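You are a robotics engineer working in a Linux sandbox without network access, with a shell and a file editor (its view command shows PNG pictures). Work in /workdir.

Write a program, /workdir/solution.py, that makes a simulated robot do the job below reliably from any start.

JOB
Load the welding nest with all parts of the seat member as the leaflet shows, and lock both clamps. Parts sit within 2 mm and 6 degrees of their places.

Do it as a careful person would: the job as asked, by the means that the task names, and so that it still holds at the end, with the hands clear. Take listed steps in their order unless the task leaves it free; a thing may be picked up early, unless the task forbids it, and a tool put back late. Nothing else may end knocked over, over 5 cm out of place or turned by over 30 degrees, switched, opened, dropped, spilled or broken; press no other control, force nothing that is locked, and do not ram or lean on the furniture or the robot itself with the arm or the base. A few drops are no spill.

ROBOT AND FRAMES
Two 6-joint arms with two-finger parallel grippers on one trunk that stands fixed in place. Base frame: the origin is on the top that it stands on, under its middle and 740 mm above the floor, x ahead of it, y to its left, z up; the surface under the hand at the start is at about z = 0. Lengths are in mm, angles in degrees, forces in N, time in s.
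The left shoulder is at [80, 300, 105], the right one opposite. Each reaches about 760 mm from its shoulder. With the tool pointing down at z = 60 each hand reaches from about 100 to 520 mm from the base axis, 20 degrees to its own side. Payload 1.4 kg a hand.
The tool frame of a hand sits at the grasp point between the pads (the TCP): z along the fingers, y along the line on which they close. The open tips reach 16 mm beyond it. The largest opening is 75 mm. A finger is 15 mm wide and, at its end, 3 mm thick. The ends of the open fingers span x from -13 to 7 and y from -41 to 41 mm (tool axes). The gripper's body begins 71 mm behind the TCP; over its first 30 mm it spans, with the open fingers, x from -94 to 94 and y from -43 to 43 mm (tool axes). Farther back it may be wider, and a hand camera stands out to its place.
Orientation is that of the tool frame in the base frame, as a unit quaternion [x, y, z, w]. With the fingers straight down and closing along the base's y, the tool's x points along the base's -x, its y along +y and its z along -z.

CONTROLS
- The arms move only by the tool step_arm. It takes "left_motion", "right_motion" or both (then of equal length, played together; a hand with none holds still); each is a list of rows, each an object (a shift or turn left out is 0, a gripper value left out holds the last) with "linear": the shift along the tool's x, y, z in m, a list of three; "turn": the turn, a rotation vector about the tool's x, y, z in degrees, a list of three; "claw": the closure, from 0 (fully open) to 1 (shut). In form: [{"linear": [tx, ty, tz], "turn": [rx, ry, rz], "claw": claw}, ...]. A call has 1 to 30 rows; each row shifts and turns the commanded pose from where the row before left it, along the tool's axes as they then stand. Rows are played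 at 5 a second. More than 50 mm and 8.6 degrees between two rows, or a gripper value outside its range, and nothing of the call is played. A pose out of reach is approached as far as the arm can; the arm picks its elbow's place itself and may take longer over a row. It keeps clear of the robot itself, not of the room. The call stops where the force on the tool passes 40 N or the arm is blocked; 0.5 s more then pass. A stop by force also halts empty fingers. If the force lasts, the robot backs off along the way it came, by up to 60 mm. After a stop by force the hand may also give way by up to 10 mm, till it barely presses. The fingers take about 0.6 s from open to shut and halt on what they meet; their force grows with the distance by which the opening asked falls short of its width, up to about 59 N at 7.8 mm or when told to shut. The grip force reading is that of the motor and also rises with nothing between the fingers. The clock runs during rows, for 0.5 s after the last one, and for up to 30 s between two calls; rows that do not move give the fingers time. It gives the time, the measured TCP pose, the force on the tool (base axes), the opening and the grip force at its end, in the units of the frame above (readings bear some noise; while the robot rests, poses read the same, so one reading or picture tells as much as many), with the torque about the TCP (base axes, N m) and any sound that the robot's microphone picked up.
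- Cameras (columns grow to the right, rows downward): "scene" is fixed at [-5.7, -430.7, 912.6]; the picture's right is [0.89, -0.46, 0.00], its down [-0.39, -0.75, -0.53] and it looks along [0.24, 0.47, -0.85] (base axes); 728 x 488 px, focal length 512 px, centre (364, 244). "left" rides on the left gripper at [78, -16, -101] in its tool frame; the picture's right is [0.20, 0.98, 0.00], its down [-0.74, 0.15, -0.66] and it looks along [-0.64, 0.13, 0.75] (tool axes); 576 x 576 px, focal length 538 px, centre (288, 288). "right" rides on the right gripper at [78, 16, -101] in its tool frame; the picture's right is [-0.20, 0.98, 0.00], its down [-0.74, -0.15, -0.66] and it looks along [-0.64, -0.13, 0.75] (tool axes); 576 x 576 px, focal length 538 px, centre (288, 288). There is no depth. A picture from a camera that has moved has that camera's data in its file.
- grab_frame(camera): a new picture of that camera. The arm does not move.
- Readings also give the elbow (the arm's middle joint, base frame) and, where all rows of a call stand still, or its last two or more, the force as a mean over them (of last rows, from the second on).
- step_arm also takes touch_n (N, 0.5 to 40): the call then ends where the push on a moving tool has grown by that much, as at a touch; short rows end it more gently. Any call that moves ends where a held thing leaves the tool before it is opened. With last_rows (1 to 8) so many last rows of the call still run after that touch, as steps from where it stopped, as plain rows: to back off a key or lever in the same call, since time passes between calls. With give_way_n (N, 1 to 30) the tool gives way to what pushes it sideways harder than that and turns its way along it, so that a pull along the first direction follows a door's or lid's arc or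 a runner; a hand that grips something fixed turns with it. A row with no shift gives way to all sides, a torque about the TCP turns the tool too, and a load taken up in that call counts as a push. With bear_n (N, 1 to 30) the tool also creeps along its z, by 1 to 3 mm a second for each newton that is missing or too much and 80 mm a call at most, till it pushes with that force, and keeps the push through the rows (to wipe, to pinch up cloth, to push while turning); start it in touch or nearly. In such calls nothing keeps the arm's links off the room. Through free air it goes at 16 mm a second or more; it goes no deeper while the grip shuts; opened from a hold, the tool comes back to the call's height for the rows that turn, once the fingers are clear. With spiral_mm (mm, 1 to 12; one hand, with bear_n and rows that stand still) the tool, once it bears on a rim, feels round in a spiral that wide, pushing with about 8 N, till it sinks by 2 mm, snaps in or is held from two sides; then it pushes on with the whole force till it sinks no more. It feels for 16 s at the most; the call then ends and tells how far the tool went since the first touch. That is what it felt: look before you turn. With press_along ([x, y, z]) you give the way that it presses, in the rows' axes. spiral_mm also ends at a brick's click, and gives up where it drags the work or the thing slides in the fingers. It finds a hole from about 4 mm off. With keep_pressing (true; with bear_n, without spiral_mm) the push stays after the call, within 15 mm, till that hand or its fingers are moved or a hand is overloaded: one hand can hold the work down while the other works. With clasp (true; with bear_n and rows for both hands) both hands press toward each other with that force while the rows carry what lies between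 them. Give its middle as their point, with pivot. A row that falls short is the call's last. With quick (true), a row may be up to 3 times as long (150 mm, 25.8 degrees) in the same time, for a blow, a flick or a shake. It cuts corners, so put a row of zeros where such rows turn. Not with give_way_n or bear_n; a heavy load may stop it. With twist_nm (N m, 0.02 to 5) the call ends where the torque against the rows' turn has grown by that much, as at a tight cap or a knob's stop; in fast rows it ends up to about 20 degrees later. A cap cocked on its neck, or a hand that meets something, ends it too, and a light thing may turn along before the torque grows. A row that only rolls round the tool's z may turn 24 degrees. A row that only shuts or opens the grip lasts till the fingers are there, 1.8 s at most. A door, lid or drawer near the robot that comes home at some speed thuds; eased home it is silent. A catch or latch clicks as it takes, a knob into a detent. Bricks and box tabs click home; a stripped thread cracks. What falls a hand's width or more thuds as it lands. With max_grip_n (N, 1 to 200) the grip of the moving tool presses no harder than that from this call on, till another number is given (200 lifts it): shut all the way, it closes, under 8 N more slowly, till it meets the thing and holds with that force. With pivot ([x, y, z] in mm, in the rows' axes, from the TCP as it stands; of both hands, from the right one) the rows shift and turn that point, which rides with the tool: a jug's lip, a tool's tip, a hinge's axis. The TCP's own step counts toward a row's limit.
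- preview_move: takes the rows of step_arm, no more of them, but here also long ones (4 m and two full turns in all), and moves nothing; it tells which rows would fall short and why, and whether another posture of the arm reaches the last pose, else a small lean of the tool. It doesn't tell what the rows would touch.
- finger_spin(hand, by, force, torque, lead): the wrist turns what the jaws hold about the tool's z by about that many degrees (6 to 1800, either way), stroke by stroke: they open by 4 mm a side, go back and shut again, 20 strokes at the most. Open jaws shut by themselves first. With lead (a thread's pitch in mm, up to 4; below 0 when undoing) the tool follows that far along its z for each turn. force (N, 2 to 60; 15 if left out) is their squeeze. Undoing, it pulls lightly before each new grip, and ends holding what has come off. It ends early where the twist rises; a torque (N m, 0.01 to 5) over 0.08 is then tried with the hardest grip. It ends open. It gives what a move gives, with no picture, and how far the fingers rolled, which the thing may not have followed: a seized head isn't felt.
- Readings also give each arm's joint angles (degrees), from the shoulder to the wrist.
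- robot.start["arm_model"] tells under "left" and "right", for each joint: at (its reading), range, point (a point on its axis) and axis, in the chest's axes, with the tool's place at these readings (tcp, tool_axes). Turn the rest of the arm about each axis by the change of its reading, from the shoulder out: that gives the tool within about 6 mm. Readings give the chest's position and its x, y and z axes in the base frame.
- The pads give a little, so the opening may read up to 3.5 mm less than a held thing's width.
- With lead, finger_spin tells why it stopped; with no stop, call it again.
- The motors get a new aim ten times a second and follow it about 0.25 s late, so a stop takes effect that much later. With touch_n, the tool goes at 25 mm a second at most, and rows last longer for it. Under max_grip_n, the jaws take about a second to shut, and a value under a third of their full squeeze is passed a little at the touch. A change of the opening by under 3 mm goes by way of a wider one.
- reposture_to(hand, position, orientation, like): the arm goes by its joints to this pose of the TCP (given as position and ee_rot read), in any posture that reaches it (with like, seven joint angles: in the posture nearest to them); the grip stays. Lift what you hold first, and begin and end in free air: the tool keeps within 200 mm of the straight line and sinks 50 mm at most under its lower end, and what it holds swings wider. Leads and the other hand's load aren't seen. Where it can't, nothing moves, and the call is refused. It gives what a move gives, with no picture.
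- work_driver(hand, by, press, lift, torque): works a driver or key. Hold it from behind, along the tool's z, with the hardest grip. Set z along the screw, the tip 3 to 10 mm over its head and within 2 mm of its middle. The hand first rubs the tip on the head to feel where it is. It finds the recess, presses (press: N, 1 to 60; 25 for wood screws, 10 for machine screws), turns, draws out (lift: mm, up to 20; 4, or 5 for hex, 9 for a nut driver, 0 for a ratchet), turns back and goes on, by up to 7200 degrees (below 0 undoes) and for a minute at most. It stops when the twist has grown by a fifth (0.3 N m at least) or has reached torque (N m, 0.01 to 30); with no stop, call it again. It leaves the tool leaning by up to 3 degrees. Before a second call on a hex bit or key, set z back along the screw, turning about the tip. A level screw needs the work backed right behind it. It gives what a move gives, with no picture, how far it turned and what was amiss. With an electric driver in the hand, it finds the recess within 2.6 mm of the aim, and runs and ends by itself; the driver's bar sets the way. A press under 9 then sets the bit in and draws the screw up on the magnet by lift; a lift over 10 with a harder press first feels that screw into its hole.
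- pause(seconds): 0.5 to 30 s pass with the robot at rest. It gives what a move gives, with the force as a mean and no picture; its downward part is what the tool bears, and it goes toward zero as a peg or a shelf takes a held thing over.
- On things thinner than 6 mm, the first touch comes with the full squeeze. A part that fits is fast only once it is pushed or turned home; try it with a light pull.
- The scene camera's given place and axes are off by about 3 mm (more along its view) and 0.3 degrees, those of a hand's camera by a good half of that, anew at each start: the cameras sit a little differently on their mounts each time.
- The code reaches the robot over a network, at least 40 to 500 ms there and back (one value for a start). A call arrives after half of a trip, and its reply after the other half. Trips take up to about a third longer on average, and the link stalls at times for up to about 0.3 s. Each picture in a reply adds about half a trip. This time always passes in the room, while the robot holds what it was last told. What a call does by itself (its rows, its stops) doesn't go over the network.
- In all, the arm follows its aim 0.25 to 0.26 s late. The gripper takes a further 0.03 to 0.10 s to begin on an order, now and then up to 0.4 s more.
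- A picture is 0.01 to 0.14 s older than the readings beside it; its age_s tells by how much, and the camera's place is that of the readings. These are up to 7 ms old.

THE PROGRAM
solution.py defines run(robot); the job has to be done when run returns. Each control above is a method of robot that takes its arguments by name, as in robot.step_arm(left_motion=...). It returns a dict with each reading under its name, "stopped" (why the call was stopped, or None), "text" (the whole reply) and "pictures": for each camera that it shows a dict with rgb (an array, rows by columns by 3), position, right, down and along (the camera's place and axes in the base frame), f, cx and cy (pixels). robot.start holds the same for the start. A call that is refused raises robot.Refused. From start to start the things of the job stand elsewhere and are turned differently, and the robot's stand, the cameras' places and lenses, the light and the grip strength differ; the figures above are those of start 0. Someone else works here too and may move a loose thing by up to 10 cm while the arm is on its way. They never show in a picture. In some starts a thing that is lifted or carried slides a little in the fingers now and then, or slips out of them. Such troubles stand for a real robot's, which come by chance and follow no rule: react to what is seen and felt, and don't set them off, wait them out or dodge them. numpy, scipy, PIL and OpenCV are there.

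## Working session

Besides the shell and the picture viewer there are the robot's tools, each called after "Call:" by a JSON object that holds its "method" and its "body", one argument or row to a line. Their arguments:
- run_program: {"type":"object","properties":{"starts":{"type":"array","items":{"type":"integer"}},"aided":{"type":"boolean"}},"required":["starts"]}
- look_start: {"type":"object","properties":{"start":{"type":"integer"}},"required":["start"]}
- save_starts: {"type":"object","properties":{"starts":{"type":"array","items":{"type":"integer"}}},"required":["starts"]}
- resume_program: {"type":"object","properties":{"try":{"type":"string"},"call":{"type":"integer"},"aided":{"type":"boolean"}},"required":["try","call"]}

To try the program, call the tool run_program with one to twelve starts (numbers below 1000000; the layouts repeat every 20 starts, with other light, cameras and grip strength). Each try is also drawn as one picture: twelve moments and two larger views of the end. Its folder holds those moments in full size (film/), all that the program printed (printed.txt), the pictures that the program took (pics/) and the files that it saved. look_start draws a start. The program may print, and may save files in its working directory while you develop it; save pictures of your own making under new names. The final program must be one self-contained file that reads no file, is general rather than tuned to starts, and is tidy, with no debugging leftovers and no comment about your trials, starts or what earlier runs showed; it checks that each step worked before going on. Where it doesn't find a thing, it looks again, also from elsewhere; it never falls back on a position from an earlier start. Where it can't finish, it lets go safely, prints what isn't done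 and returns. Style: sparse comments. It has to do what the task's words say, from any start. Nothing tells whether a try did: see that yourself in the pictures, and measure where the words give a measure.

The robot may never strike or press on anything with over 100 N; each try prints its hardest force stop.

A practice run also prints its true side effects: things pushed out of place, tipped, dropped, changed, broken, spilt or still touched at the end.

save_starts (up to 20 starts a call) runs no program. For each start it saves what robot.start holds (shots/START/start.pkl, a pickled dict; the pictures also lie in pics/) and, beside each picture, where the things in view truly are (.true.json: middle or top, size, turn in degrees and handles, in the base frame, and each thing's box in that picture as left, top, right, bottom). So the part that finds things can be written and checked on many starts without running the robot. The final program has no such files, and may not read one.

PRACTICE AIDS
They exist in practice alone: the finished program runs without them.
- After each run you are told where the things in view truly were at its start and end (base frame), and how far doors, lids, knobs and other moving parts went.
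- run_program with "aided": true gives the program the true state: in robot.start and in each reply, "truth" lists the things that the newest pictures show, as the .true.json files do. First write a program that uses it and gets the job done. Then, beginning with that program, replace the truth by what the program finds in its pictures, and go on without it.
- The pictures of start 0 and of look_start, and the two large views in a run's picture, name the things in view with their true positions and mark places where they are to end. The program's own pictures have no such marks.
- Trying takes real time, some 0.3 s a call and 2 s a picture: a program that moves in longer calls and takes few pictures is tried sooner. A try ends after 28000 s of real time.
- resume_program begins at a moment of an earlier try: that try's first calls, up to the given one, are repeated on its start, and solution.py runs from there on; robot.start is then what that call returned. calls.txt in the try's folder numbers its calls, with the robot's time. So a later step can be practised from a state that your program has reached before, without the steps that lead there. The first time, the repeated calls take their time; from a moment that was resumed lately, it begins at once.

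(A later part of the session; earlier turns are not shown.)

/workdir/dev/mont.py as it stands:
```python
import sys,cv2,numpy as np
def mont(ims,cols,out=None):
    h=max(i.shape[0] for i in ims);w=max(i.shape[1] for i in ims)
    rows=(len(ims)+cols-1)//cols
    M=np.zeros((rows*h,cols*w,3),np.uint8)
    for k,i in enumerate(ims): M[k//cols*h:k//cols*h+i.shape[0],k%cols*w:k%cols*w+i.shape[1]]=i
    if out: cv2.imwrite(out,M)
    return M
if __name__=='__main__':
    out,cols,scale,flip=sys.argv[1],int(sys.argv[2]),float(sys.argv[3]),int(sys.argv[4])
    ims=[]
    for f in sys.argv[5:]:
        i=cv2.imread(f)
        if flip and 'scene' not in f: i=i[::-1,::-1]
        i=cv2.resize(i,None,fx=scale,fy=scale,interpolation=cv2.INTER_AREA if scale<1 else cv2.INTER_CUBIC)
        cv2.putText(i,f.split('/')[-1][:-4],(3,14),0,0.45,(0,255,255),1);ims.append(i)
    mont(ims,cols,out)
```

```bash
cd /workdir; grep -v "anchor" runs/021_start9/log.txt | awk -F'[][ ]' '$2>=125 && $2<=240' | cut -c1-170 | head -110
```

```text
[126 t219 c28]       at [305.3 276.3 139. ] err [-1.6 -1.7 -3.4] [-0.1  0.7 -0.5] F [ 3.9 -1.8  2.5] w 16.6
[128 t220 c28]     see nest 0.70 n644 d [-1.4  1.3 -1.9  0.5  0.4  0.1] 
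[128 t220 c28]     see tube 0.65 n93 d [-0.4 -0.3  0.5 -0.5 -1.4 -0. ] vs truth [ 0.4  0.1 -0.6] tilt 1
[129 t222 c28]       at [309.4 280.  129.2] err [-1.7  0.4 -1. ] [0.3 0.3 0.2] F [0.1 0.6 2.1] w 16.6
[130 t223 c28]     settle 0.4/2.0 in 1
[131 t223 c28]     see nest 0.69 n629 d [-0.3 -0.   0.1 -0.   0.1  0. ] 
[131 t223 c28]     see tube 0.65 n92 d [-0.3 -0.1  0.2 -0.9  0.   0. ] vs truth [-0.1 -0.4 -0.1] tilt 1
[134 t227 c28]     settle 0.5/0.9 in 3
[135 t228 c28]       at [309.6 280.1 118.2] err [-2.   1.4 -2.8] [0.4 1.  0.2] F [3.7 0.5 1.7] w 16.6
[136 t230 c28]       at [309.6 279.  113.8] err [-1.9 -0.2 -3. ] [-0.1  0.8  0.2] F [4.1 1.2 1.2] w 16.6
[137 t230 c28]       at [310.  277.9 111.9] err [-1.5 -0.7 -1. ] [-0.3  0.6  0. ] F [2.8 0.1 2.1] w 16.6
[138 t232 c28]       at [310.9 278.3 107.7] err [-0.6  0.2 -1.3] [ 0.1  0.3 -0.3] F [3.8 0.6 1.9] w 16.6
[139 t233 c28]       at [310.6 278.8  98.5] err [-0.9  0.2 -0.3] [0.1 0.3 0. ] F [4.  1.3 2. ] w 16.6
[140 t235 c28]       at [310.3 278.6  88.4] err [-1.1 -0.1 -0.5] [-0.1  0.1  0.2] F [ 2.1 -0.2  1.6] w 16.6
[141 t237 c28]       at [310.2 278.7  77.9] err [-1.3  0.1 -1.3] [0.1 0.3 0. ] F [0.4 1.3 2.2] w 16.6
[142 t239 c28]       at [310.4 278.6  68.1] err [-1.  -0.4 -0.7] [ 0.   0.4 -0.1] F [ 0.  -0.6  2.3] w 16.6
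[143 t240 c28]       at [310.4 278.2  64.4] err [-1.   0.3 -0.2] [-0.   0.3 -0. ] F [-0.3  0.1  2.6] w 16.6
[144 t240 c29]     see nest 0.67 n770 d [-1.1 -0.4 -0.8  0.   0.2 -0.1] 
[144 t240 c29]     see tube 0.54 n41 d [ 0.9  0.1 -0.9 -0.3  1.9 -0. ] vs truth [ 1.1 -0.5 -1.1] tilt 1
[147 t245 c29]     see nest 0.68 n698 d [ 1.4  0.6 -0.1  0.1 -0.1  0.1] 
[147 t245 c29]     see tube 0.70 n64 d [-0.1 -0.4 -0.  -0.3 -0.8 -0.1] vs truth [-0.1 -0.3 -0.1] tilt 0
[147 t245 c29]   SEAT tube [-0.  -0.3 -0.  -0.1 -0.3  0. ]
[147 t245 c29] LOAD short stiffener 
[147 t245 c29] FETCH short stiffener 
[148 t245 c30]   review scene   [1, 2, 1, 1, 3, 4] doubt 747
[148 t245 c30]   plan stiffener [650.9 421.   -0.    0.    0.  -24.3] 12 left (0, 0, 38, 0, 0) q [ 16.   61.5 -54.4  50.6 -23.2  35.5] give 4
[152 t253 c31]     see stiffener 0.86 n113 d [-1.9  4.  -2.1  0.4  0.5  0.7] vs truth [ 0.3 -0.2  0.2] tilt 0
[152 t253 c31]     see bracket 0.50 n42 d [ 0.7 22.4 -1.2  0.3  0.4  0.2] vs truth [198.5 570.5   0.4] tilt 0
[152 t253 c31]   review left   [1, 2, 1, 1, 3, 4] doubt 725
[152 t253 c31] PICK left    
[163 t269 c31]     settle 6.4/2.5 in 10
[163 t269 c31]   TROUBLE in pick : the way to the short stiffener is blocked
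[163 t269 c31]   TROUBLE in fetch : the way to the short stiffener is blocked
[163 t269 c31] RECOVER
[164 t271 c31] FETCH short stiffener 
[165 t271 c31]     see stiffener 0.00 n0 d [ 0.  0.  0. -0. -0.  0.] vs truth [ 0.3 -0.2  0.2] tilt 0
[165 t271 c32]     see tube 0.00 n0 d [ 0.   0.   0.1  0.1  0.1 -0. ] vs truth [-101.9 -355.3  -32.3] tilt 0
[165 t271 c32]   review scene NEW tube(214,-238;0.74)  [1, 3, 1, 1, 3, 4] doubt 724
[165 t271 c32]   plan stiffener [651.4 424.   -0.    0.    0.  -23.6] 51 left (0, 0, 38, 0, 0) q [ 16.6  62.  -55.1  50.9 -23.3  35.4] give 4
[168 t275 c32]     see stiffener 0.84 n128 d [ 0.2  0.3  0.5  0.4  0.2 -0. ] vs truth [ 0.5 -0.7  0.2] tilt 0
[168 t275 c32]     see bracket 0.42 n51 d [ 1.5 21.9 -1.8  0.1  0.1  1.9] vs truth [198.6 570.6   0.4] tilt 0
[168 t275 c33]   review left  GONE bracket(670,440;0.70) [1, 3, 1, 1, 2, 4] doubt 985
[168 t275 c33] PICK left    
[169 t278 c33]     settle 2.4/2.5 in 0
[170 t278 c33]     see stiffener 0.80 n159 d [-0.4 -0.2 -1.8  0.   0.2  0.1] vs truth [ 0.5 -0.8  0.2] tilt 0
[178 t289 c33]     settle 0.9/1.5 in 7
[179 t289 c33]     see stiffener 0.75 n197 d [0.3 1.6 1.6 0.3 0.1 0.1] vs truth [ 0.9 -0.4  0.2] tilt 0
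[189 t302 c33]     settle 4.1/1.2 in 10
[190 t303 c33]     width 33.1
[192 t305 c33]     see stiffener 0.70 n184 d [-2.2  0.2 -1.1  0.1  0.5  0.2] vs truth [-0.3 -0.3 -0. ] tilt 0
[192 t305 c33] DELIVER left   
[192 t305 c33] INSERT left 
[193 t313 c34]       at [311.  208.8 138. ] err [-0.4  2.3 -1.9] [0.2 0.  0.3] F [0.5 1.8 2.3] w 33.1
[195 t314 c34]     see nest 0.69 n593 d [ 0.3 -0.3 -0.1 -0.3 -0.1  0.2] 
[195 t314 c34]     see stiffener 0.64 n184 d [-0.6 -0.1  0.2  0.2 -0.  -0.1] vs truth [-0.3  0.2 -1. ] tilt 0
[196 t316 c34]       at [313.5 206.1  96.4] err [-0.8  1.1  0.1] [0.3 0.5 0.3] F [-0.8  0.6  1.1] w 33.1
[198 t319 c34]     settle 0.7/2.0 in 2
[199 t319 c35]     see nest 0.71 n629 d [-0.4  0.5 -0.7  0.1 -0.   0. ] 
[199 t319 c35]     see stiffener 0.65 n184 d [-0.3 -0.1  0.1 -0.1 -0.1  0.1] vs truth [-0.6  0.8  0.1] tilt 1
[202 t323 c35]     settle 0.7/0.9 in 3
[203 t324 c35]       at [314.2 205.2  88.3] err [-0.5  0.8  0.7] [-0.  -0.1  0.1] F [0.4 1.8 1.2] w 33.1
[204 t325 c35]       at [313.7 205.6  83.3] err [-0.9  0.9  0.1] [ 0.1 -0.   0.5] F [-0.1  1.7  2.2] w 33.1
[205 t326 c35]       at [314.1 205.6  78.4] err [-0.4  0.9 -0.7] [ 0.1 -0.1 -0. ] F [0.5 1.6 1.5] w 33.1
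[206 t327 c35]       at [314.1 205.1  75.7] err [-0.6 -0.   0.7] [-0.1  0.2 -0.1] F [-0.2  1.4  2.5] w 33.1
[207 t329 c35]       at [314.1 204.9  65.6] err [-0.6  0.1  0.4] [-0.1  0.  -0. ] F [-0.5  0.5  1.5] w 33.1
[208 t330 c35]       at [314.1 204.8  61.5] err [-0.5  0.1  0.6] [-0.1  0.2  0.3] F [-0.7  0.9  2.8] w 33.1
[209 t330 c35]     see nest 0.66 n633 d [-0.1 -0.8 -0.1 -0.2 -0.1  0.1] 
[209 t330 c35]     see stiffener 0.69 n87 d [ 0.  -0.1  0.   0.2  0.1 -0.5] vs truth [ 0.2  0.5 -0.2] tilt 1
[212 t340 c36]     see nest 0.24 n800 d [0.6 0.4 0.7 0.2 0.3 0.2] 
[212 t340 c36]     see stiffener 0.29 n47 d [-2.1  3.5  5.3 -0.9  0.3 -3.7] vs truth [ 13.   -2.  -63.2] tilt 2
[216 t352 c37]     see nest 0.26 n1111 d [-0.6  0.3 -1.9 -0.5 -0.3  0.2] 
[216 t352 c37]     see stiffener 0.29 n40 d [ 8.6  2.9 -9.6  0.6 -1.6  0.2] vs truth [-43.  173.   31.8] tilt 180
[220 t359 c37]     see nest 0.36 n910 d [-2.8 -0.5 -2.3  0.1  0.4 -0.4] 
[223 t365 c38]     see nest 0.44 n908 d [-1.2 -1.1  0.1 -0.5  0.3 -0. ] 
[223 t365 c38]     see stiffener 0.52 n47 d [-3.9  1.2  3.  -0.  -3.9  0.2] vs truth [-42.8 169.6  32.5] tilt 180
[223 t365 c38]   SEAT stiffener [ 195.9 -306.4   -5.9  -11.9   -5.9   -0.4]
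[223 t365 c38]   TROUBLE in deliver : the short stiffener does not sit in its place
[223 t365 c38] RECOVER
[226 t367 c38]     see nest 0.45 n764 d [-0.4  0.4  0.1 -0.1  0.1 -0. ] 
[226 t367 c38]     see lever 0.76 n65 d [-0.6  0.2 -1.7 -0.   0.3 -0.4] 
[226 t367 c38]     clamp orange clamp True 98.0 truth [98.0]
[226 t367 c38] FETCH short stiffener 
[227 t367 c39]     see tube 0.00 n0 d [0. 0. 0. 0. 0. 0.] vs truth [ -49.9 -260.1    6.5] tilt 90
[227 t367 c40]   review scene   [1, 3, 1, 1, 2, 4] doubt 768
[227 t367 c50]   plan stiffener [306.4 195.9  26.1 -11.9  -5.9  90.2] 51 left (0, 0, 32, 0, 0) q [-18.  -16.   43.4  43.1 -21.3  74.3] give 1
[231 t386 c51]     see nest 0.43 n674 d [ 0.2  0.6  0.1 -0.  -0.3  0.2] 
[231 t386 c51]     see stiffener 0.27 n129 d [-18.2  15.4   4.2   2.2  -2.4   1.4] vs truth [-54.4 170.   25.5] tilt 180
[231 t386 c51]     see channel 0.52 n76 d [-1.6 -0.2  8.7  0.9  2.4 -0.6] vs truth [ 0.5 -5.5 -7.8] tilt 6
[231 t386 c51]   review left NEW channel(213,216;0.75) GONE stiffener(306,196;0.00) [2, 3, 0, 1, 2, 4] doubt 1109
[231 t386 c51]   TROUBLE in fetch : the short stiffener is not where it was
[231 t386 c51] RECOVER
[235 t394 c52]     see nest 0.45 n861 d [-0.8 -0.3  0.3 -0.5  0.3  0. ] 
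[235 t394 c52]     clamp red clamp False 98.0 truth [98.0]
[235 t394 c52]     see nest 0.43 n827 d [-0.1  0.   0.3 -0.   0.1 -0. ] 
[235 t394 c52]     see lever 0.75 n54 d [-0.4  0.  -1.3  0.   0.2 -0.2] 
[235 t394 c52]     clamp orange clamp True 98.0 truth [98.0]
[238 t398 c52]     see nest 0.43 n796 d [-1.6  0.9 -2.8  0.1  0.5 -0.1] 
[238 t398 c53]     see lever 0.69 n37 d [-0.2 -0.  -0.3  0.3  0.2  0. ] 
[238 t398 c53]     clamp red clamp True 98.0 truth [98.0]
[238 t398 c53]     see nest 0.45 n831 d [-0.2 -0.  -0.3 -0.  -0.1  0. ] 
[238 t398 c53]     clamp orange clamp True 98.0 truth [98.0]
[238 t398 c53] FETCH short stiffener 
[239 t398 c53]     see tube 0.00 n0 d [0. 0. 0. 0. 0. 0.] vs truth [ -50.8 -261.6    9.7] tilt 90
[239 t398 c54]   review scene NEW stiffener(344,23;0.62) GONE tube(214,-238;0.74) [2, 2, 1, 1, 2, 4] doubt 1203
[239 t398 c54]   plan stiffener [344.1  23.   -0.    0.   -0.   16.3] 8 left (0, 0, 24, 0, 0) q [-49.   22.    8.   47.1  22.7 -61.3] give 0
```

```bash
cd /workdir; sed -n 207,216p runs/021_start9/calls.txt | cut -c1-250; python3 dev/mv.py 021_start9 208 216 | cut -c1-250; python3 dev/crop.py 3 -400 021_9:209-223; cat dev/crop.py dev/mv.py
```

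```text
207 329.2 s step_arm
208 330.2 s step_arm
209 330.3 s grab_frame
210 336.7 s step_arm
211 339.9 s step_arm
212 340.0 s grab_frame
213 345.7 s step_arm
214 346.6 s reposture_to
215 352.4 s step_arm
216 352.5 s grab_frame
208 want [-0.1  0.4  0.7 -1.2  0.1 -0.1] got [-0.0  0.3  0.6 -1.0  0.0 -0.4] lead [-0.3  0.9  0.9 -1.5 -0.5 -0.5] err [-0.5  0.1  0.6] F [-1  1  3]
211 want [-0.5 -8.4 -9.0 13.0  0.4 -0.5] got [-0.5 -7.9 -8.1 13.1  1.5 -0.8] lead [-0.3 -1.3 -2.1  1.1 -0.1 -0.6] err [-3.8  3.4 -7.5] F [ 1  0 -6]
213 want [-54.2  3.1 -4.5 17.8 62.6 -84.5] got [-54.7  3.1 -4.1 17.1 62.0 -85.2] lead [ 0.2  0.8  0.5  2.0  1.6 -0.1] err [-2.2 -3.5 -3.0] F [0 1 0]
"""crop.py cols size run:call[-call] ... ; centre crops of overlays"""
import sys,glob,cv2
from mont import mont
cols,size=int(sys.argv[1]),int(sys.argv[2]);ims=[]
for a in sys.argv[3:]:
    run,c=a.split(':');r,s=run.split('_');lo,hi=(c.split('-')*2)[:2] if '-' in c else (c,c)
    for f in sorted(glob.glob(f'/workdir/runs/{int(r):03d}_start{s}/ov/*.jpg'),key=lambda f:int(f.split('/')[-1][:-4])):
        n=int(f.split('/')[-1][:-4])
        if int(lo)<=n<=int(hi):
            im=cv2.imread(f);top=im[:18,:].copy()
            if size>0 and im.shape[0]==576: im=im[330-size//2:330+size//2,288-size//2:288+size//2].copy();im[:18]=top[:,:im.shape[1]]
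            else: k=abs(size)/im.shape[1];im=cv2.resize(im,None,fx=k,fy=k,interpolation=cv2.INTER_AREA);im[:18]=top[:,:im.shape[1]]
            ims.append(im)
mont(ims,cols,'/workdir/tmp/m.png')
from lib import *
L=pickle.load(open(f'runs/{sys.argv[1]}/log.pkl','rb'));np.set_printoptions(precision=1,formatter={'float':lambda x:f'{x:4.1f}'})
for m in L['moves']:
    if int(sys.argv[2])<=m['n']<=int(sys.argv[3]):
        g=m['path'][-1];print(m['n'],'want',g-m['q0'],'got',m['q']-m['q0'],'lead',m['aim']-m['q'],'err',apply(chain(m['q'])[0],(0,0,10))-apply(chain(g)[0],(0,0,10)),'F',np.rint(m['F']).astype(int))
```

View /workdir/tmp/m.png

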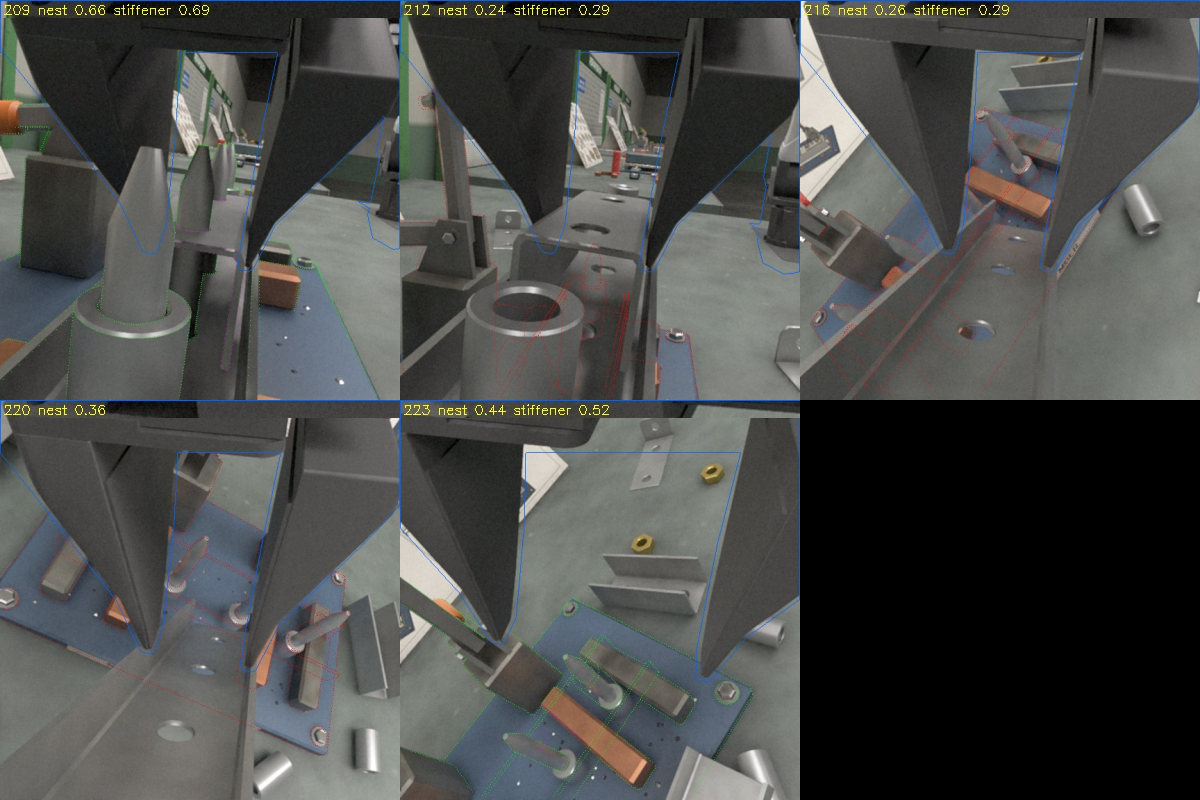

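```bash
cd /workdir; python3 dev/mv.py 021_start9 153 189 | cut -c1-200
```

```text
153 want [-1.1  3.9 -1.1 -3.2  1.3 -2.0] got [-1.0  4.4 -1.9 -2.5  1.5 -1.9] lead [-0.4  1.4 -0.5 -1.9  0.8 -0.9] err [-0.8  2.0 -1.4] F [-10  -4  -1]
154 want [-0.5 -0.1  0.0 -0.0  0.0  0.0] got [-0.5 -0.1 -1.6  0.2 -0.1  0.0] lead [-0.7 -2.6  1.4 -1.9  0.1 -0.0] err [ 4.2  0.9  8.7] F [-8 -2 -2]
155 want [ 0.0  0.6  0.0  1.1  0.0  0.0] got [-0.0  0.8 -1.7  1.6 -0.0 -0.0] lead [ 0.0  2.7  1.6  1.7  0.0  0.0] err [ 3.5  0.9  7.9] F [3 1 1]
156 want [ 0.0  0.7  0.0  0.8  0.1  0.0] got [ 0.0  1.1 -2.0  1.0  0.0 -0.0] lead [-0.0  2.4  1.8  1.7  1.5  0.0] err [ 5.0  1.5  7.9] F [-9 -3 -2]
157 want [ 0.0  0.6  0.0  1.2  0.0  0.4] got [ 0.0  2.2 -1.6  2.2  0.0  0.3] lead [-0.0  0.7  1.5  0.6 -0.0  1.4] err [-0.5  0.2 -8.5] F [4 1 0]
158 want [ 0.0 -0.9  0.0  0.1  0.0  0.0] got [ 0.0 -0.2 -1.7  0.6 -0.0 -0.0] lead [-0.0 -3.9  1.6  0.5  0.0  0.0] err [ 2.6  1.2  2.5] F [4 1 2]
159 want [ 0.0  0.0  0.0  0.7  0.0  0.0] got [ 0.0  0.2 -3.0  1.4 -0.0 -0.0] lead [-0.0 -0.2  2.9  0.7  0.0  0.0] err [ 5.8  1.8 15.0] F [0 0 2]
160 want [ 0.0  1.4  0.0  1.3  0.0  0.0] got [ 0.0  1.6 -1.6  1.4  0.0  0.0] lead [-0.0  2.0  1.5  1.3 -0.0 -0.0] err [ 3.9  1.5  7.2] F [2 1 1]
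161 want [ 0.0  0.6  0.0  0.9  0.0  0.0] got [-0.0  0.3  1.3  0.5 -0.0  0.0] lead [ 0.0  2.5 -1.4  1.8  0.0 -0.0] err [-1.8 -1.0 -4.0] F [6 2 1]
162 want [ 0.0 -0.3  0.0 -0.4  0.0  0.0] got [ 0.0 -1.1 -0.2 -0.9  0.0 -0.0] lead [-0.0 -2.4  0.0 -1.4 -0.0  0.0] err [ 2.8  0.9  9.0] F [-7 -2 -1]
163 want [ 0.0  0.7  0.0  0.3  0.0  0.0] got [ 0.0  0.5  1.7  0.6  0.0 -0.0] lead [-0.0  2.6 -1.9  1.0 -0.0  0.0] err [-5.9 -1.6 -8.1] F [1 1 0]
164 want [ 2.0 -5.8  2.5  4.2 -0.9  2.0] got [ 2.2 -5.8  3.5  4.1 -1.3  2.4] lead [ 0.1 -1.8  0.0  1.3 -0.6  0.5] err [-2.3 -0.3 -4.8] F [5 2 0]
166 want [-0.2 -5.6 11.1 -10.5  0.2 -1.2] got [-0.3 -4.7 10.6 -9.8  0.1 -1.4] lead [-0.2 -2.7  1.5 -1.9  0.4 -0.7] err [-1.3 -1.1 -6.4] F [11  5  2]
169 want [-2.0  4.0 -2.0 -4.0  1.4 -1.4] got [-1.8  4.2 -2.4 -3.5  1.5 -1.6] lead [-0.5  1.6 -0.9 -1.8  1.0 -0.7] err [-1.7  1.4 -1.7] F [-10  -3  -1]
171 want [-1.3  3.8 -2.4 -2.3  0.9 -1.1] got [-1.1  4.6 -2.9 -3.2  0.9 -1.3] lead [-0.5  1.1 -0.8 -0.4  0.9 -0.6] err [ 3.6  3.3 -3.1] F [4 2 2]
172 want [-0.2 -0.5  0.0  1.2  0.0  0.0] got [-0.0 -0.4  1.4  0.6 -0.1  0.0] lead [-0.7 -3.0 -1.6  2.8  0.1 -0.0] err [-2.8  0.7 -9.0] F [-2  0 -1]
173 want [-0.2 -0.9  0.0 -0.1  0.0  0.0] got [-0.2 -0.1 -0.1  0.1  0.0  0.0] lead [-0.8 -3.8 -0.0 -1.9 -0.0 -0.0] err [-1.4 -0.1 -7.3] F [1 1 0]
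174 want [ 0.0 -0.7  0.0 -0.2 -0.1  0.0] got [ 0.1 -0.2 -1.5 -0.3 -0.1  0.1] lead [-0.1 -3.8  1.3 -2.0 -1.3 -0.1] err [ 4.8  2.2  4.7] F [-7 -2 -2]
175 want [ 0.0  0.2  0.0  1.0 -0.1  0.0] got [-0.0  0.9  0.2  1.6 -0.0 -0.1] lead [ 0.0  2.0 -0.3  1.7 -1.2  0.1] err [-3.7 -1.0 -8.6] F [5 2 0]
176 want [ 0.0 -0.6  0.0 -0.5 -0.1  0.0] got [ 0.0 -0.3 -2.1  0.0 -0.1  0.0] lead [-0.0 -3.9  1.9 -2.4 -1.4 -0.0] err [ 4.5  1.4  8.2] F [-4 -1  0]
177 want [ 0.0  0.5  0.0  1.0  0.0  0.0] got [ 0.1  0.3 -0.2  0.9 -0.0  0.1] lead [-0.1  2.6  0.0  1.9  0.0 -0.1] err [ 0.8  1.1  3.1] F [-1 -2  0]
178 want [ 0.0  0.4  0.0  0.1  0.0  0.0] got [ 0.1  0.1  0.3  0.1  0.0  0.0] lead [-0.1  2.7 -0.5  1.5 -0.0 -0.0] err [-0.8  0.6  1.0] F [2 0 0]
180 want [ 0.0  0.3  0.0 -0.7  0.0  0.0] got [ 0.1 -0.2 -0.3 -0.9  0.2  0.0] lead [-0.1  3.3  0.1 -1.9 -0.2 -0.0] err [ 2.0  2.1  7.6] F [-2  0  0]
181 want [ 0.0  0.6  0.0  0.2  0.0  0.0] got [-0.0  0.5  3.1 -0.2 -0.0  0.0] lead [ 0.0  3.5 -3.2  2.1  0.0 -0.0] err [-8.5 -2.6 -17.0] F [7 2 2]
182 want [ 0.0 -1.3  0.0 -1.6  0.0  0.0] got [ 0.0 -2.0  2.4 -2.3  0.0 -0.0] lead [-0.0 -2.4 -2.6 -1.3 -0.0  0.0] err [-5.1 -1.3 -7.4] F [6 1 2]
183 want [ 0.0 -0.6  0.0 -1.2  0.0  0.0] got [ 0.0 -0.4  1.7 -1.4  0.0  0.0] lead [-0.0 -2.8 -1.9 -1.4 -0.0 -0.0] err [-5.3 -1.5 -11.9] F [10  3  1]
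184 want [ 0.0 -1.0  0.0 -1.1  0.0 -0.3] got [ 0.0 -0.8  0.9 -1.1  0.0 -0.1] lead [-0.0 -2.9 -1.0 -1.5 -0.0 -1.5] err [-3.3 -0.7 -7.6] F [2 0 0]
185 want [ 0.0 -0.6  0.0 -0.7 -0.1  0.0] got [ 0.0  0.1  0.1 -0.1 -0.2  0.0] lead [-0.0 -3.3 -0.2 -1.9 -1.3 -0.0] err [-3.1 -0.9 -8.0] F [8 2 2]
186 want [ 0.0 -0.6  0.0 -0.6 -0.2  0.0] got [-0.1 -0.7  1.5 -1.0 -0.0 -0.1] lead [ 0.1 -3.0 -1.6 -1.2 -1.2  0.1] err [-3.4 -2.0 -8.0] F [8 3 1]
187 want [ 0.0 -0.7  0.0 -0.7 -0.1  0.0] got [-0.0 -0.4  1.1 -1.1 -0.1  0.0] lead [ 0.0 -3.3 -1.3 -1.1 -1.5 -0.0] err [-3.0 -1.1 -9.5] F [6 1 0]
188 want [ 0.0 -0.8  0.0 -0.5  0.0  0.0] got [ 0.1 -0.5  0.5 -0.6 -0.0 -0.0] lead [-0.1 -3.4 -0.7 -1.2  0.0  0.0] err [-2.1  0.2 -6.1] F [0 0 0]
189 want [ 0.0 -0.5  0.0 -0.4  0.0  0.0] got [ 0.0 -0.0  0.0 -0.1 -0.0 -0.0] lead [-0.0 -3.5 -0.2 -1.5  0.0  0.0] err [-1.8 -0.5 -6.0] F [-2  0 -1]
```

```bash
cd /workdir; grep -v "anchor\|see nest" runs/021_start11/log.txt | cut -c1-170 | head -90
```

```text
[3 t0 c3]   review scene NEW nut(447,41;0.69) nut(136,-215;0.68) pressing(249,340;0.83) channel(47,154;0.76) bracket(344,-315;0.74) bracket(126,-131;0.81) bracket(370,152
[8 t15 c4]   review scene NEW tube(497,-95;0.67)  [1, 2, 0, 1, 3, 2] doubt 944
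[8 t15 c4] LOAD narrow channel 
[11 t24 c5]     see lever 0.83 n98 d [ 1.1 -0.7  2.  -0.2 -0.2  0.2] 
[11 t24 c5]     clamp red clamp True 98.0 truth [98.0]
[11 t24 c5]     clamp orange clamp False 98.0 truth [98.0]
[16 t41 c6]     clamp red clamp True 98.0 truth [98.0]
[16 t41 c6]     see lever 0.92 n60 d [-2.  -1.1 -5.9  0.5 -1.1  0.4] 
[16 t41 c6]     clamp orange clamp True 98.0 truth [98.0]
[16 t41 c6] FETCH narrow channel 
[17 t41 c7]   review scene NEW nut(473,-371;0.61)  [1, 2, 0, 1, 3, 3] doubt 953
[25 t63 c8]     see pressing 0.84 n70 d [-0.   1.   0.6  0.4 -0.6 -0.4] vs truth [-1.6  0.5  0.2] tilt 0
[25 t63 c8]     see bracket 0.36 n133 d [ 0.1 -2.5  0.6 -1.2 -0.5 -0.4] vs truth [239.6 283.7   0.1] tilt 0
[25 t63 c8]     see nut 0.82 n41 d [ 7.  -4.9 -8.4  0.1 -1.2 -5.3] vs truth [-0.5  1.5 -0. ] tilt 0
[25 t63 c9]     see stiffener 0.78 n88 d [ 0.1  0.1 -0.7 -0.5  0.1 -0. ] vs truth [-0.4  1.1 -0.1] tilt 0
[25 t63 c9]   review left NEW stiffener(346,165;0.78) GONE bracket(371,153;0.75) [1, 2, 1, 1, 2, 3] doubt 980
[26 t63 c9]     see tube 0.00 n0 d [ 0.  0.  0.  0.  0. -0.] vs truth [-2.3  1.7 -0.1] tilt 0
[26 t63 c10]   review scene   [1, 2, 1, 1, 2, 3] doubt 966
[29 t69 c11]     see stiffener 0.77 n85 d [-0.7  0.3 -0.3 -0.2  0.  -0.1] vs truth [-0.3  0.5 -0.2] tilt 0
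[29 t69 c11]     see nut 0.81 n40 d [ 8.4 -3.1 -5.7 -0.5 -0.9 -2.2] vs truth [-0.3  0.4 -0.1] tilt 0
[29 t69 c11]   review left   [1, 2, 1, 1, 2, 3] doubt 857
[37 t91 c13]     see nut 0.88 n46 d [ 1.1 -8.7 -7.9 -0.7 -0.5  3.4] vs truth [ 2.  -2.7 -0. ] tilt 0
[37 t91 c13]     see nut 0.85 n52 d [ 1.1 -1.1 -3.3 -0.4 -1.4 -0.2] vs truth [ 4.7 -4.8 -0.1] tilt 0
[37 t91 c13]   review right NEW nut(337,-495;0.82)  [1, 2, 1, 1, 2, 4] doubt 723
[37 t91 c13]   plan channel [ 44.6 153.6   0.   -0.    0.   10.2] 17 right (0, 0, 16, 0, 0) q [ 93.4  40.9 -20.3  64.1 -15.2  83.7] give 0
[42 t103 c14]     see channel 0.87 n120 d [-4.2  0.1  3.2  0.6  1.3 -0.8] vs truth [-2.6 -0.3 -0.2] tilt 0
[42 t103 c14]   review right   [1, 2, 1, 1, 2, 4] doubt 747
[42 t103 c14] PICK right    
[44 t107 c14]     settle 1.1/2.5 in 1
[45 t107 c15]     see channel 0.86 n137 d [-2.8 -0.1  0.5 -0.1  0.3  0.3] vs truth [-3.7 -0.1 -0.1] tilt 0
[54 t117 c15]     settle 28.4/1.5 in 8
[54 t117 c15]   TROUBLE in pick : the way to the narrow channel is blocked
[54 t117 c15]   TROUBLE in fetch : the way to the narrow channel is blocked
[54 t117 c15] RECOVER
[54 t117 c15] FETCH narrow channel 
[55 t117 c16]   review scene   [1, 2, 1, 1, 2, 4] doubt 764
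[55 t117 c16]   plan channel [ 43.7 152.8   0.   -0.    0.1   9.4] 18 left (0, 0, 16, 0, 0) q [-91.4 -25.8  56.9  57.8 -16.3  77.7] give 0
[63 t141 c16]     see channel 0.84 n116 d [1.  0.3 3.1 0.3 1.  0.6] vs truth [-0.3  0.5 -0. ] tilt 0
[63 t141 c17]   review left   [1, 2, 1, 1, 2, 4] doubt 769
[63 t141 c17] PICK left    
[69 t148 c17]     settle 21.3/2.5 in 5
[69 t148 c17]   TROUBLE in pick : the way to the narrow channel is blocked
[69 t148 c17]   TROUBLE in fetch : the way to the narrow channel is blocked
[69 t148 c17] RECOVER
[69 t148 c17] FETCH narrow channel 
[70 t148 c18]   review scene   [1, 2, 1, 1, 2, 4] doubt 786
[70 t148 c20]   plan channel [ 44.5 153.1   0.1  -0.    0.1   9.8] 41 right (0, 0, -8, 0, 0) q [ 84.2  45.6 -26.2  68.4   9.8  74.9] give 22
[77 t177 c21]     see channel 0.84 n125 d [-3.3 -0.7 -1.2 -0.7  0.6 -0.1] vs truth [-4.   1.3 -0.1] tilt 0
[77 t177 c21]   review right   [1, 2, 1, 1, 2, 4] doubt 785
[77 t177 c21] PICK right    
[84 t185 c21]     settle 6.7/2.5 in 6
[84 t185 c21]   TROUBLE in pick : the way to the narrow channel is blocked
[84 t185 c21]   TROUBLE in fetch : the way to the narrow channel is blocked
[84 t185 c21] RECOVER
[85 t188 c21] FETCH narrow channel 
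[86 t188 c22]   review scene   [1, 2, 1, 1, 2, 4] doubt 795
[86 t188 c24]   plan channel [ 44.  153.4   0.1  -0.1   0.1   9.8] 48 right (0, 22, -8, 0, 0) q [81.9 26.9  7.9 32.7 16.3 73.6] give 99
[89 t195 c24]     see channel 0.83 n129 d [-1.  -0.8  1.4 -0.1  0.6 -0.4] vs truth [-2.6  0.5  0. ] tilt 0
[89 t195 c25]   review right   [1, 2, 1, 1, 2, 4] doubt 798
[89 t195 c25] PICK right    
[91 t200 c25]     settle 1.3/2.5 in 1
[92 t200 c25]     see channel 0.80 n163 d [-0.7 -0.2  0.7 -0.1  0.1 -0.1] vs truth [-2.9  0.5  0. ] tilt 0
[99 t208 c25]     settle 4.1/1.5 in 6
[100 t208 c25]     see channel 0.80 n178 d [-1.8  0.3  0.4  0.   0.1  0.1] vs truth [-3.5  0.4  0. ] tilt 0
[106 t214 c25]     settle 6.3/1.2 in 6
[106 t214 c25]   TROUBLE in pick : the way to the narrow channel is blocked
[106 t214 c25]   TROUBLE in fetch : the way to the narrow channel is blocked
[106 t214 c25] RECOVER
[107 t217 c25] FETCH narrow channel 
[108 t217 c26]   review scene   [1, 2, 1, 1, 2, 4] doubt 803
[108 t217 c29]   plan channel [ 44.  153.2   0.2  -0.1   0.2   9.7] 48 left (0, 0, -8, 0, 0) q [-114.8  -14.    52.7   58.4    5.3   53.7] give inf
[116 t249 c32]     see channel 0.84 n132 d [ 2.3 -4.2  2.9 -0.5  0.4  0.2] vs truth [ 0.5 -1.3  0.2] tilt 0
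[116 t249 c32]   review left   [1, 2, 1, 1, 2, 4] doubt 804
[116 t249 c32] PICK left    
[123 t257 c32]     settle 18.3/2.5 in 6
[123 t257 c32]   TROUBLE in pick : the way to the narrow channel is blocked
[123 t257 c32]   TROUBLE in fetch : the way to the narrow channel is blocked
[123 t257 c32] RECOVER
[123 t257 c32] FETCH narrow channel 
[124 t257 c33]   review scene   [1, 2, 1, 1, 2, 4] doubt 807
[124 t257 c35]   plan channel [ 45.4 152.5   0.3  -0.1   0.3   9.9] 50 right (0, 22, 16, 0, 0) q [ 92.5  20.1  14.9  27.4 -11.3  83.7] give 99
[132 t285 c37]     see channel 0.83 n116 d [-1.6  0.4  2.   0.1  0.1 -0.4] vs truth [-2.6 -0.3  0.2] tilt 0
[132 t285 c37]   review right   [1, 2, 1, 1, 2, 4] doubt 803
[132 t285 c37] PICK right    
[134 t289 c37]     settle 2.4/2.5 in 1
[135 t289 c37]     see channel 0.83 n141 d [-0.4  0.2  0.3  0.   0.2 -0.1] vs truth [-2.7 -0.3  0.2] tilt 0
[146 t302 c37]     settle 2.7/1.5 in 10
[147 t302 c37]     see channel 0.81 n144 d [-0.4  0.2  0.6  0.1 -0.1 -0.1] vs truth [-2.9 -0.3  0.3] tilt 0
[152 t308 c37]     settle 3.3/1.2 in 5
[153 t309 c37]     width 1.1
```

```bash
cd /workdir; python3 dev/mv.py 021_start11 40 106 | cut -c1-200; ls runs/021_start11 runs/021_start11/film
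```

```text
40 want [95.5 47.0 -54.9 -6.5 11.0 86.7] got [95.6 47.2 -54.4 -6.4 12.0 86.3] lead [-0.1  1.4  0.4 -1.4 -0.0  0.7] err [-3.8 -3.5 -4.1] F [1 1 2]
43 want [-1.4 -1.2  9.2 -9.8  0.4 -0.5] got [-1.2 -0.7  9.1 -9.5  0.4 -0.5] lead [-0.5 -2.1  1.0 -1.5  1.0 -0.8] err [-1.1 -1.5 -3.6] F [-2  8  2]
44 want [-0.5 -0.5  0.0 -0.2  0.0  0.0] got [-0.5 -0.6 -0.0 -0.4 -0.2  0.1] lead [-0.7 -2.3 -0.1 -1.6  0.2 -0.1] err [ 0.6  1.2  1.2] F [ 0  4 -1]
46 want [-0.4  0.7  3.4 -3.9  0.1 -0.8] got [ 0.0 -0.1  0.1 -0.0 -0.1  0.0] lead [-0.8  2.4  4.2 -5.1  1.0 -1.7] err [-3.1 -0.2 20.2] F [-1  4 -1]
47 want [-0.3  0.0  4.5 -4.7  0.0 -0.3] got [ 0.1 -1.7  0.3 -0.3 -0.1  0.3] lead [-1.1  1.7  6.0 -6.5  0.1 -1.9] err [-3.5  2.7 32.2] F [ 0  1 -2]
48 want [-0.3  4.2  0.0 -0.4  0.0 -0.6] got [-0.2  0.2 -2.3  0.0  0.0 -0.1] lead [-1.2  6.6  2.1 -2.6 -0.0 -2.4] err [-1.8 12.9 42.7] F [ 1 -8 -3]
49 want [-0.3  0.0  9.2 -6.3  0.0 -0.4] got [-0.0  0.1 -0.1  0.0 -0.0  0.0] lead [-1.3 -0.1 11.3 -9.2  0.0 -2.6] err [-3.0 14.8 41.4] F [ 0 -8 -2]
50 want [-0.2  0.0  9.0 -6.1  0.0 -0.4] got [-0.0  0.0 -0.1  0.0 -0.0 -0.0] lead [-1.6 -0.0 11.6 -9.4  0.0 -3.0] err [-3.0 14.9 41.5] F [ 0 -8 -2]
51 want [-0.2  0.0  9.1 -6.1  0.0 -0.4] got [-0.0 -0.0  0.0  0.0 -0.0 -0.0] lead [-2.0  0.0 11.9 -9.5  0.0 -3.2] err [-2.9 15.0 41.5] F [ 0 -9 -2]
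52 want [-0.2  0.0  9.1 -6.1  0.0 -0.4] got [-0.0  0.0 -0.0  0.1 -0.0  0.0] lead [-2.1 -0.0 12.2 -9.6  0.0 -3.2] err [-2.8 14.9 41.5] F [ 0 -8 -2]
53 want [-0.2  0.0  9.0 -6.1  0.0 -0.4] got [-0.0 -0.0  0.0  0.0  0.0  0.0] lead [-2.0  0.0 12.1 -9.5 -0.0 -3.2] err [-2.6 15.2 41.5] F [-1 -8 -1]
54 want [-0.2  0.0  9.0 -6.1  0.0 -0.4] got [ 0.0 -0.0 -0.0  0.1  0.0  0.0] lead [-2.0  0.0 12.2 -9.6 -0.0 -3.2] err [-2.6 15.0 41.7] F [ 0 -8 -2]
57 want [-193.9 -47.9 15.1 10.4 14.2 -85.5] got [-17.8 -56.3 48.7 17.8 -9.5 12.3] lead [-176.4  7.6 -32.6 -8.6 24.7 -98.6] err [123.5 449.0 -128.5] F [0 3 2]
61 want [-184.7 -17.2 55.7 -3.1 -16.3 86.3] got [-184.2 -17.1 55.8 -3.3 -16.5 86.5] lead [-0.7 -0.6  0.9 -1.1 -0.8  0.6] err [ 0.6 -0.6 -0.6] F [ 1 -1  3]
64 want [-3.0  1.2  7.9 -9.7 -0.7 -3.2] got [-0.5  0.1  0.9 -1.0  0.0  0.1] lead [-2.7  1.5  7.9 -9.9 -1.7 -4.1] err [ 8.5  0.3 32.8] F [ 2 -1  2]
65 want [-1.2  0.0  7.4 -7.9 -1.8 -1.0] got [ 0.0 -0.0  0.1 -0.2  0.0 -0.0] lead [-2.1  0.0  9.1 -9.8 -3.6 -2.6] err [ 8.7 -2.7 32.0] F [ 2 -1  3]
66 want [-1.2  0.0  7.4 -7.7 -1.8 -1.1] got [-0.0  0.0 -0.0 -0.0 -0.0 -0.1] lead [-2.4 -0.0  9.5 -10.2 -3.9 -2.9] err [ 8.6 -2.6 31.9] F [2 0 2]
67 want [-1.2  0.0  7.4 -7.7 -1.7 -1.0] got [ 0.0  0.0  0.0  0.0  0.0 -0.0] lead [-2.8 -0.0  9.8 -10.5 -4.3 -3.3] err [ 8.6 -2.5 31.9] F [ 2 -1  1]
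68 want [-1.2  0.0  7.4 -7.7 -1.7 -1.0] got [ 0.0  0.0  0.0  0.0  0.0 -0.0] lead [-3.1 -0.0 10.2 -10.9 -4.6 -3.6] err [ 8.6 -2.4 31.8] F [ 2 -1  2]
69 want [-1.2  0.0  7.4 -7.7 -1.7 -1.0] got [-0.0 -0.0  0.0 -0.0 -0.0  0.0] lead [-3.4  0.0 10.4 -11.1 -4.8 -3.9] err [ 8.5 -2.4 31.7] F [ 2 -1  3]
72 want [184.8 18.3 -56.0  4.9 16.7 -84.9] got [185.8 22.1 -67.1 12.4 15.9 -84.6] lead [-0.7 -3.0  9.9 -6.2  1.8 -1.2] err [-2.0 -3.7 27.4] F [ 1 -3 -5]
75 want [183.1 57.8 -33.4  4.6 10.0 73.3] got [183.0 57.8 -32.0  4.1 10.0 73.4] lead [ 0.4  1.7 -0.5  1.8 -1.0  0.8] err [ 0.5 -2.4 -5.9] F [0 1 0]
78 want [ 1.3 -0.5  9.5 -9.4  0.1  0.9] got [ 0.6 -0.2  6.9 -6.1 -0.0  0.5] lead [ 1.0 -1.8  3.5 -4.5 -0.7  1.2] err [ 5.2 -3.3  8.9] F [ 2 10  2]
79 want [ 0.7  1.1  0.0 -1.3  0.0  0.0] got [ 0.1 -0.1  0.4 -0.7 -0.1  0.2] lead [ 1.5  3.8 -0.5 -2.8  0.1 -0.2] err [ 4.9 -2.8  7.0] F [ 2 10  1]
80 want [ 0.6  0.9  0.0 -1.0  0.0  0.0] got [ 0.0 -0.0  0.0 -0.1 -0.0 -0.0] lead [ 1.8  3.9 -0.2 -3.1  0.0  0.0] err [ 4.8 -2.6  6.9] F [3 9 2]
81 want [ 0.6  0.9  0.0 -0.9  0.0  0.0] got [ 0.0 -0.0  0.1 -0.0  0.0  0.0] lead [ 2.1  4.3 -0.2 -3.5 -0.0 -0.0] err [ 4.6 -2.7  6.9] F [ 2 10  1]
82 want [ 0.6  0.9  0.0 -0.9  0.0  0.0] got [ 0.0 -0.0 -0.0  0.0  0.0 -0.0] lead [ 2.4  4.7 -0.1 -3.9 -0.0  0.0] err [ 4.6 -2.7  7.0] F [ 2 10  1]
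83 want [ 0.6  0.9  0.0 -0.9  0.0  0.0] got [ 0.0 -0.0  0.0 -0.0 -0.0  0.0] lead [ 2.7  4.9 -0.2 -4.2  0.0 -0.0] err [ 4.5 -2.8  7.0] F [2 9 2]
84 want [ 0.6  0.9  0.0 -1.0  0.0  0.0] got [ 0.0 -0.0 -0.0  0.0  0.0 -0.0] lead [ 2.7  4.9 -0.1 -4.4 -0.0  0.0] err [ 4.4 -2.9  7.1] F [2 9 0]
85 want [-0.9 -3.6 -3.9  3.7  0.4 -0.9] got [-0.8 -6.0 -4.3  4.4  0.1 -0.2] lead [-0.5  0.8  1.3 -2.0  1.4 -1.6] err [-0.5 -1.5 19.3] F [0 8 4]
87 want [-3.6 -21.2 43.0 -37.2  7.3 -3.2] got [-3.3 -23.2 42.6 -36.3  6.2 -2.8] lead [-0.6  0.7  1.4 -2.2  2.1 -1.3] err [ 0.6 -1.1 13.8] F [1 7 2]
90 want [ 1.0  6.1  2.3 -7.1  0.1  1.9] got [ 0.8  6.2  2.3 -6.6  0.1  2.0] lead [ 0.5  1.2  1.0 -1.7  1.0  0.8] err [ 1.5 -1.5 -1.8] F [1 0 2]
91 want [ 0.4  0.0  0.0 -0.4  0.3  0.0] got [ 0.3 -0.1 -0.0 -0.3  0.2 -0.1] lead [ 0.8  0.1 -0.1 -2.1  1.6  0.1] err [ 1.2 -0.4  0.2] F [ 0 -1 -1]
93 want [ 1.0  2.8  0.8 -3.9 -0.4  0.9] got [ 0.5  2.4  0.7 -2.5 -0.1  0.8] lead [ 0.8  1.8  1.0 -2.7 -1.3  0.9] err [ 2.6 -4.6  1.7] F [1 1 2]
94 want [ 0.5  0.5  0.0 -1.4 -0.3  0.0] got [ 0.1  0.0 -0.0 -0.2 -0.1  0.1] lead [ 1.1  2.7 -0.1 -3.3 -1.6 -0.1] err [ 2.2 -3.3  2.6] F [1 0 2]
95 want [ 0.4  0.5  0.0 -1.1 -0.3  0.0] got [ 0.0 -0.0  0.1 -0.0  0.0  0.0] lead [ 1.4  3.0 -0.2 -3.5 -1.9 -0.0] err [ 1.8 -3.6  2.4] F [1 0 1]
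96 want [ 0.4  0.5  0.0 -1.1 -0.3  0.0] got [ 0.0  0.0  0.0 -0.0  0.0  0.0] lead [ 1.7  3.3 -0.2 -3.9 -2.3 -0.0] err [ 1.7 -3.5  2.4] F [ 2 -1  3]
97 want [ 0.4  0.5  0.0 -1.1 -0.3  0.0] got [ 0.0  0.0  0.0  0.0  0.0 -0.0] lead [ 2.0  3.7 -0.2 -4.2 -2.7  0.0] err [ 1.6 -3.6  2.3] F [1 0 3]
98 want [ 0.4  0.4  0.0 -1.1 -0.3  0.0] got [-0.0  0.1  0.0 -0.0 -0.0  0.0] lead [ 2.3  3.8 -0.2 -4.5 -3.0 -0.0] err [ 1.7 -3.6  1.8] F [1 0 2]
99 want [ 0.4  0.4  0.0 -1.1 -0.3  0.0] got [ 0.0  0.0  0.0 -0.0  0.0  0.0] lead [ 2.3  3.8 -0.2 -4.5 -3.1 -0.0] err [ 1.5 -3.7  1.7] F [ 1 -1  2]
101 want [ 0.5  0.8  0.0 -1.5 -0.2  0.0] got [-0.1 -0.0  0.1 -0.1 -0.0 -0.1] lead [ 1.4  3.2 -0.3 -3.5 -1.7  0.1] err [ 3.6 -4.8  4.0] F [1 0 2]
102 want [ 0.5  0.8  0.0 -1.6  0.0  0.0] got [ 0.0  0.0  0.0  0.0  0.0 -0.0] lead [ 1.6  3.5 -0.2 -4.0 -0.0  0.0] err [ 2.8 -4.9  3.6] F [1 0 2]
103 want [ 0.5  0.7  0.0 -1.6 -0.2  0.0] got [ 0.0 -0.1  0.1  0.0  0.0 -0.0] lead [ 2.1  3.9 -0.2 -4.4 -2.0  0.0] err [ 2.8 -5.2  3.9] F [1 0 2]
104 want [ 0.5  0.7  0.0 -1.7  0.0  0.0] got [ 0.0  0.0  0.0 -0.1  0.0 -0.0] lead [ 2.3  4.2 -0.2 -4.8 -0.0  0.0] err [ 2.6 -5.1  3.2] F [1 1 2]
105 want [ 0.4  0.7  0.0 -1.6  0.0  0.0] got [ 0.0  0.0  0.0  0.0  0.0 -0.0] lead [ 2.4  4.4 -0.2 -5.1 -0.0  0.0] err [ 2.7 -5.2  3.2] F [2 0 3]
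106 want [ 0.4  0.7  0.0 -1.7  0.0  0.0] got [-0.0  0.0  0.0  0.0 -0.0 -0.0] lead [ 2.4  4.4 -0.2 -5.1  0.0  0.0] err [ 2.8 -5.3  3.2] F [1 1 2]
runs/021_start11:
calls.txt
film
film.png
log.pkl
log.txt
ov
pics
printed.txt
solution.py

runs/021_start11/film:
00_0s.png
01_15s.png
02_42s.png
03_64s.png
04_90s.png
05_117s.png
06_143s.png
07_181s.png
08_217s.png
09_271s.png
10_331s.png
11_366s.png
```

```bash
cd /workdir; python3 dev/crop.py 3 -520 021_11:42-77
```

```text
(no output)
```

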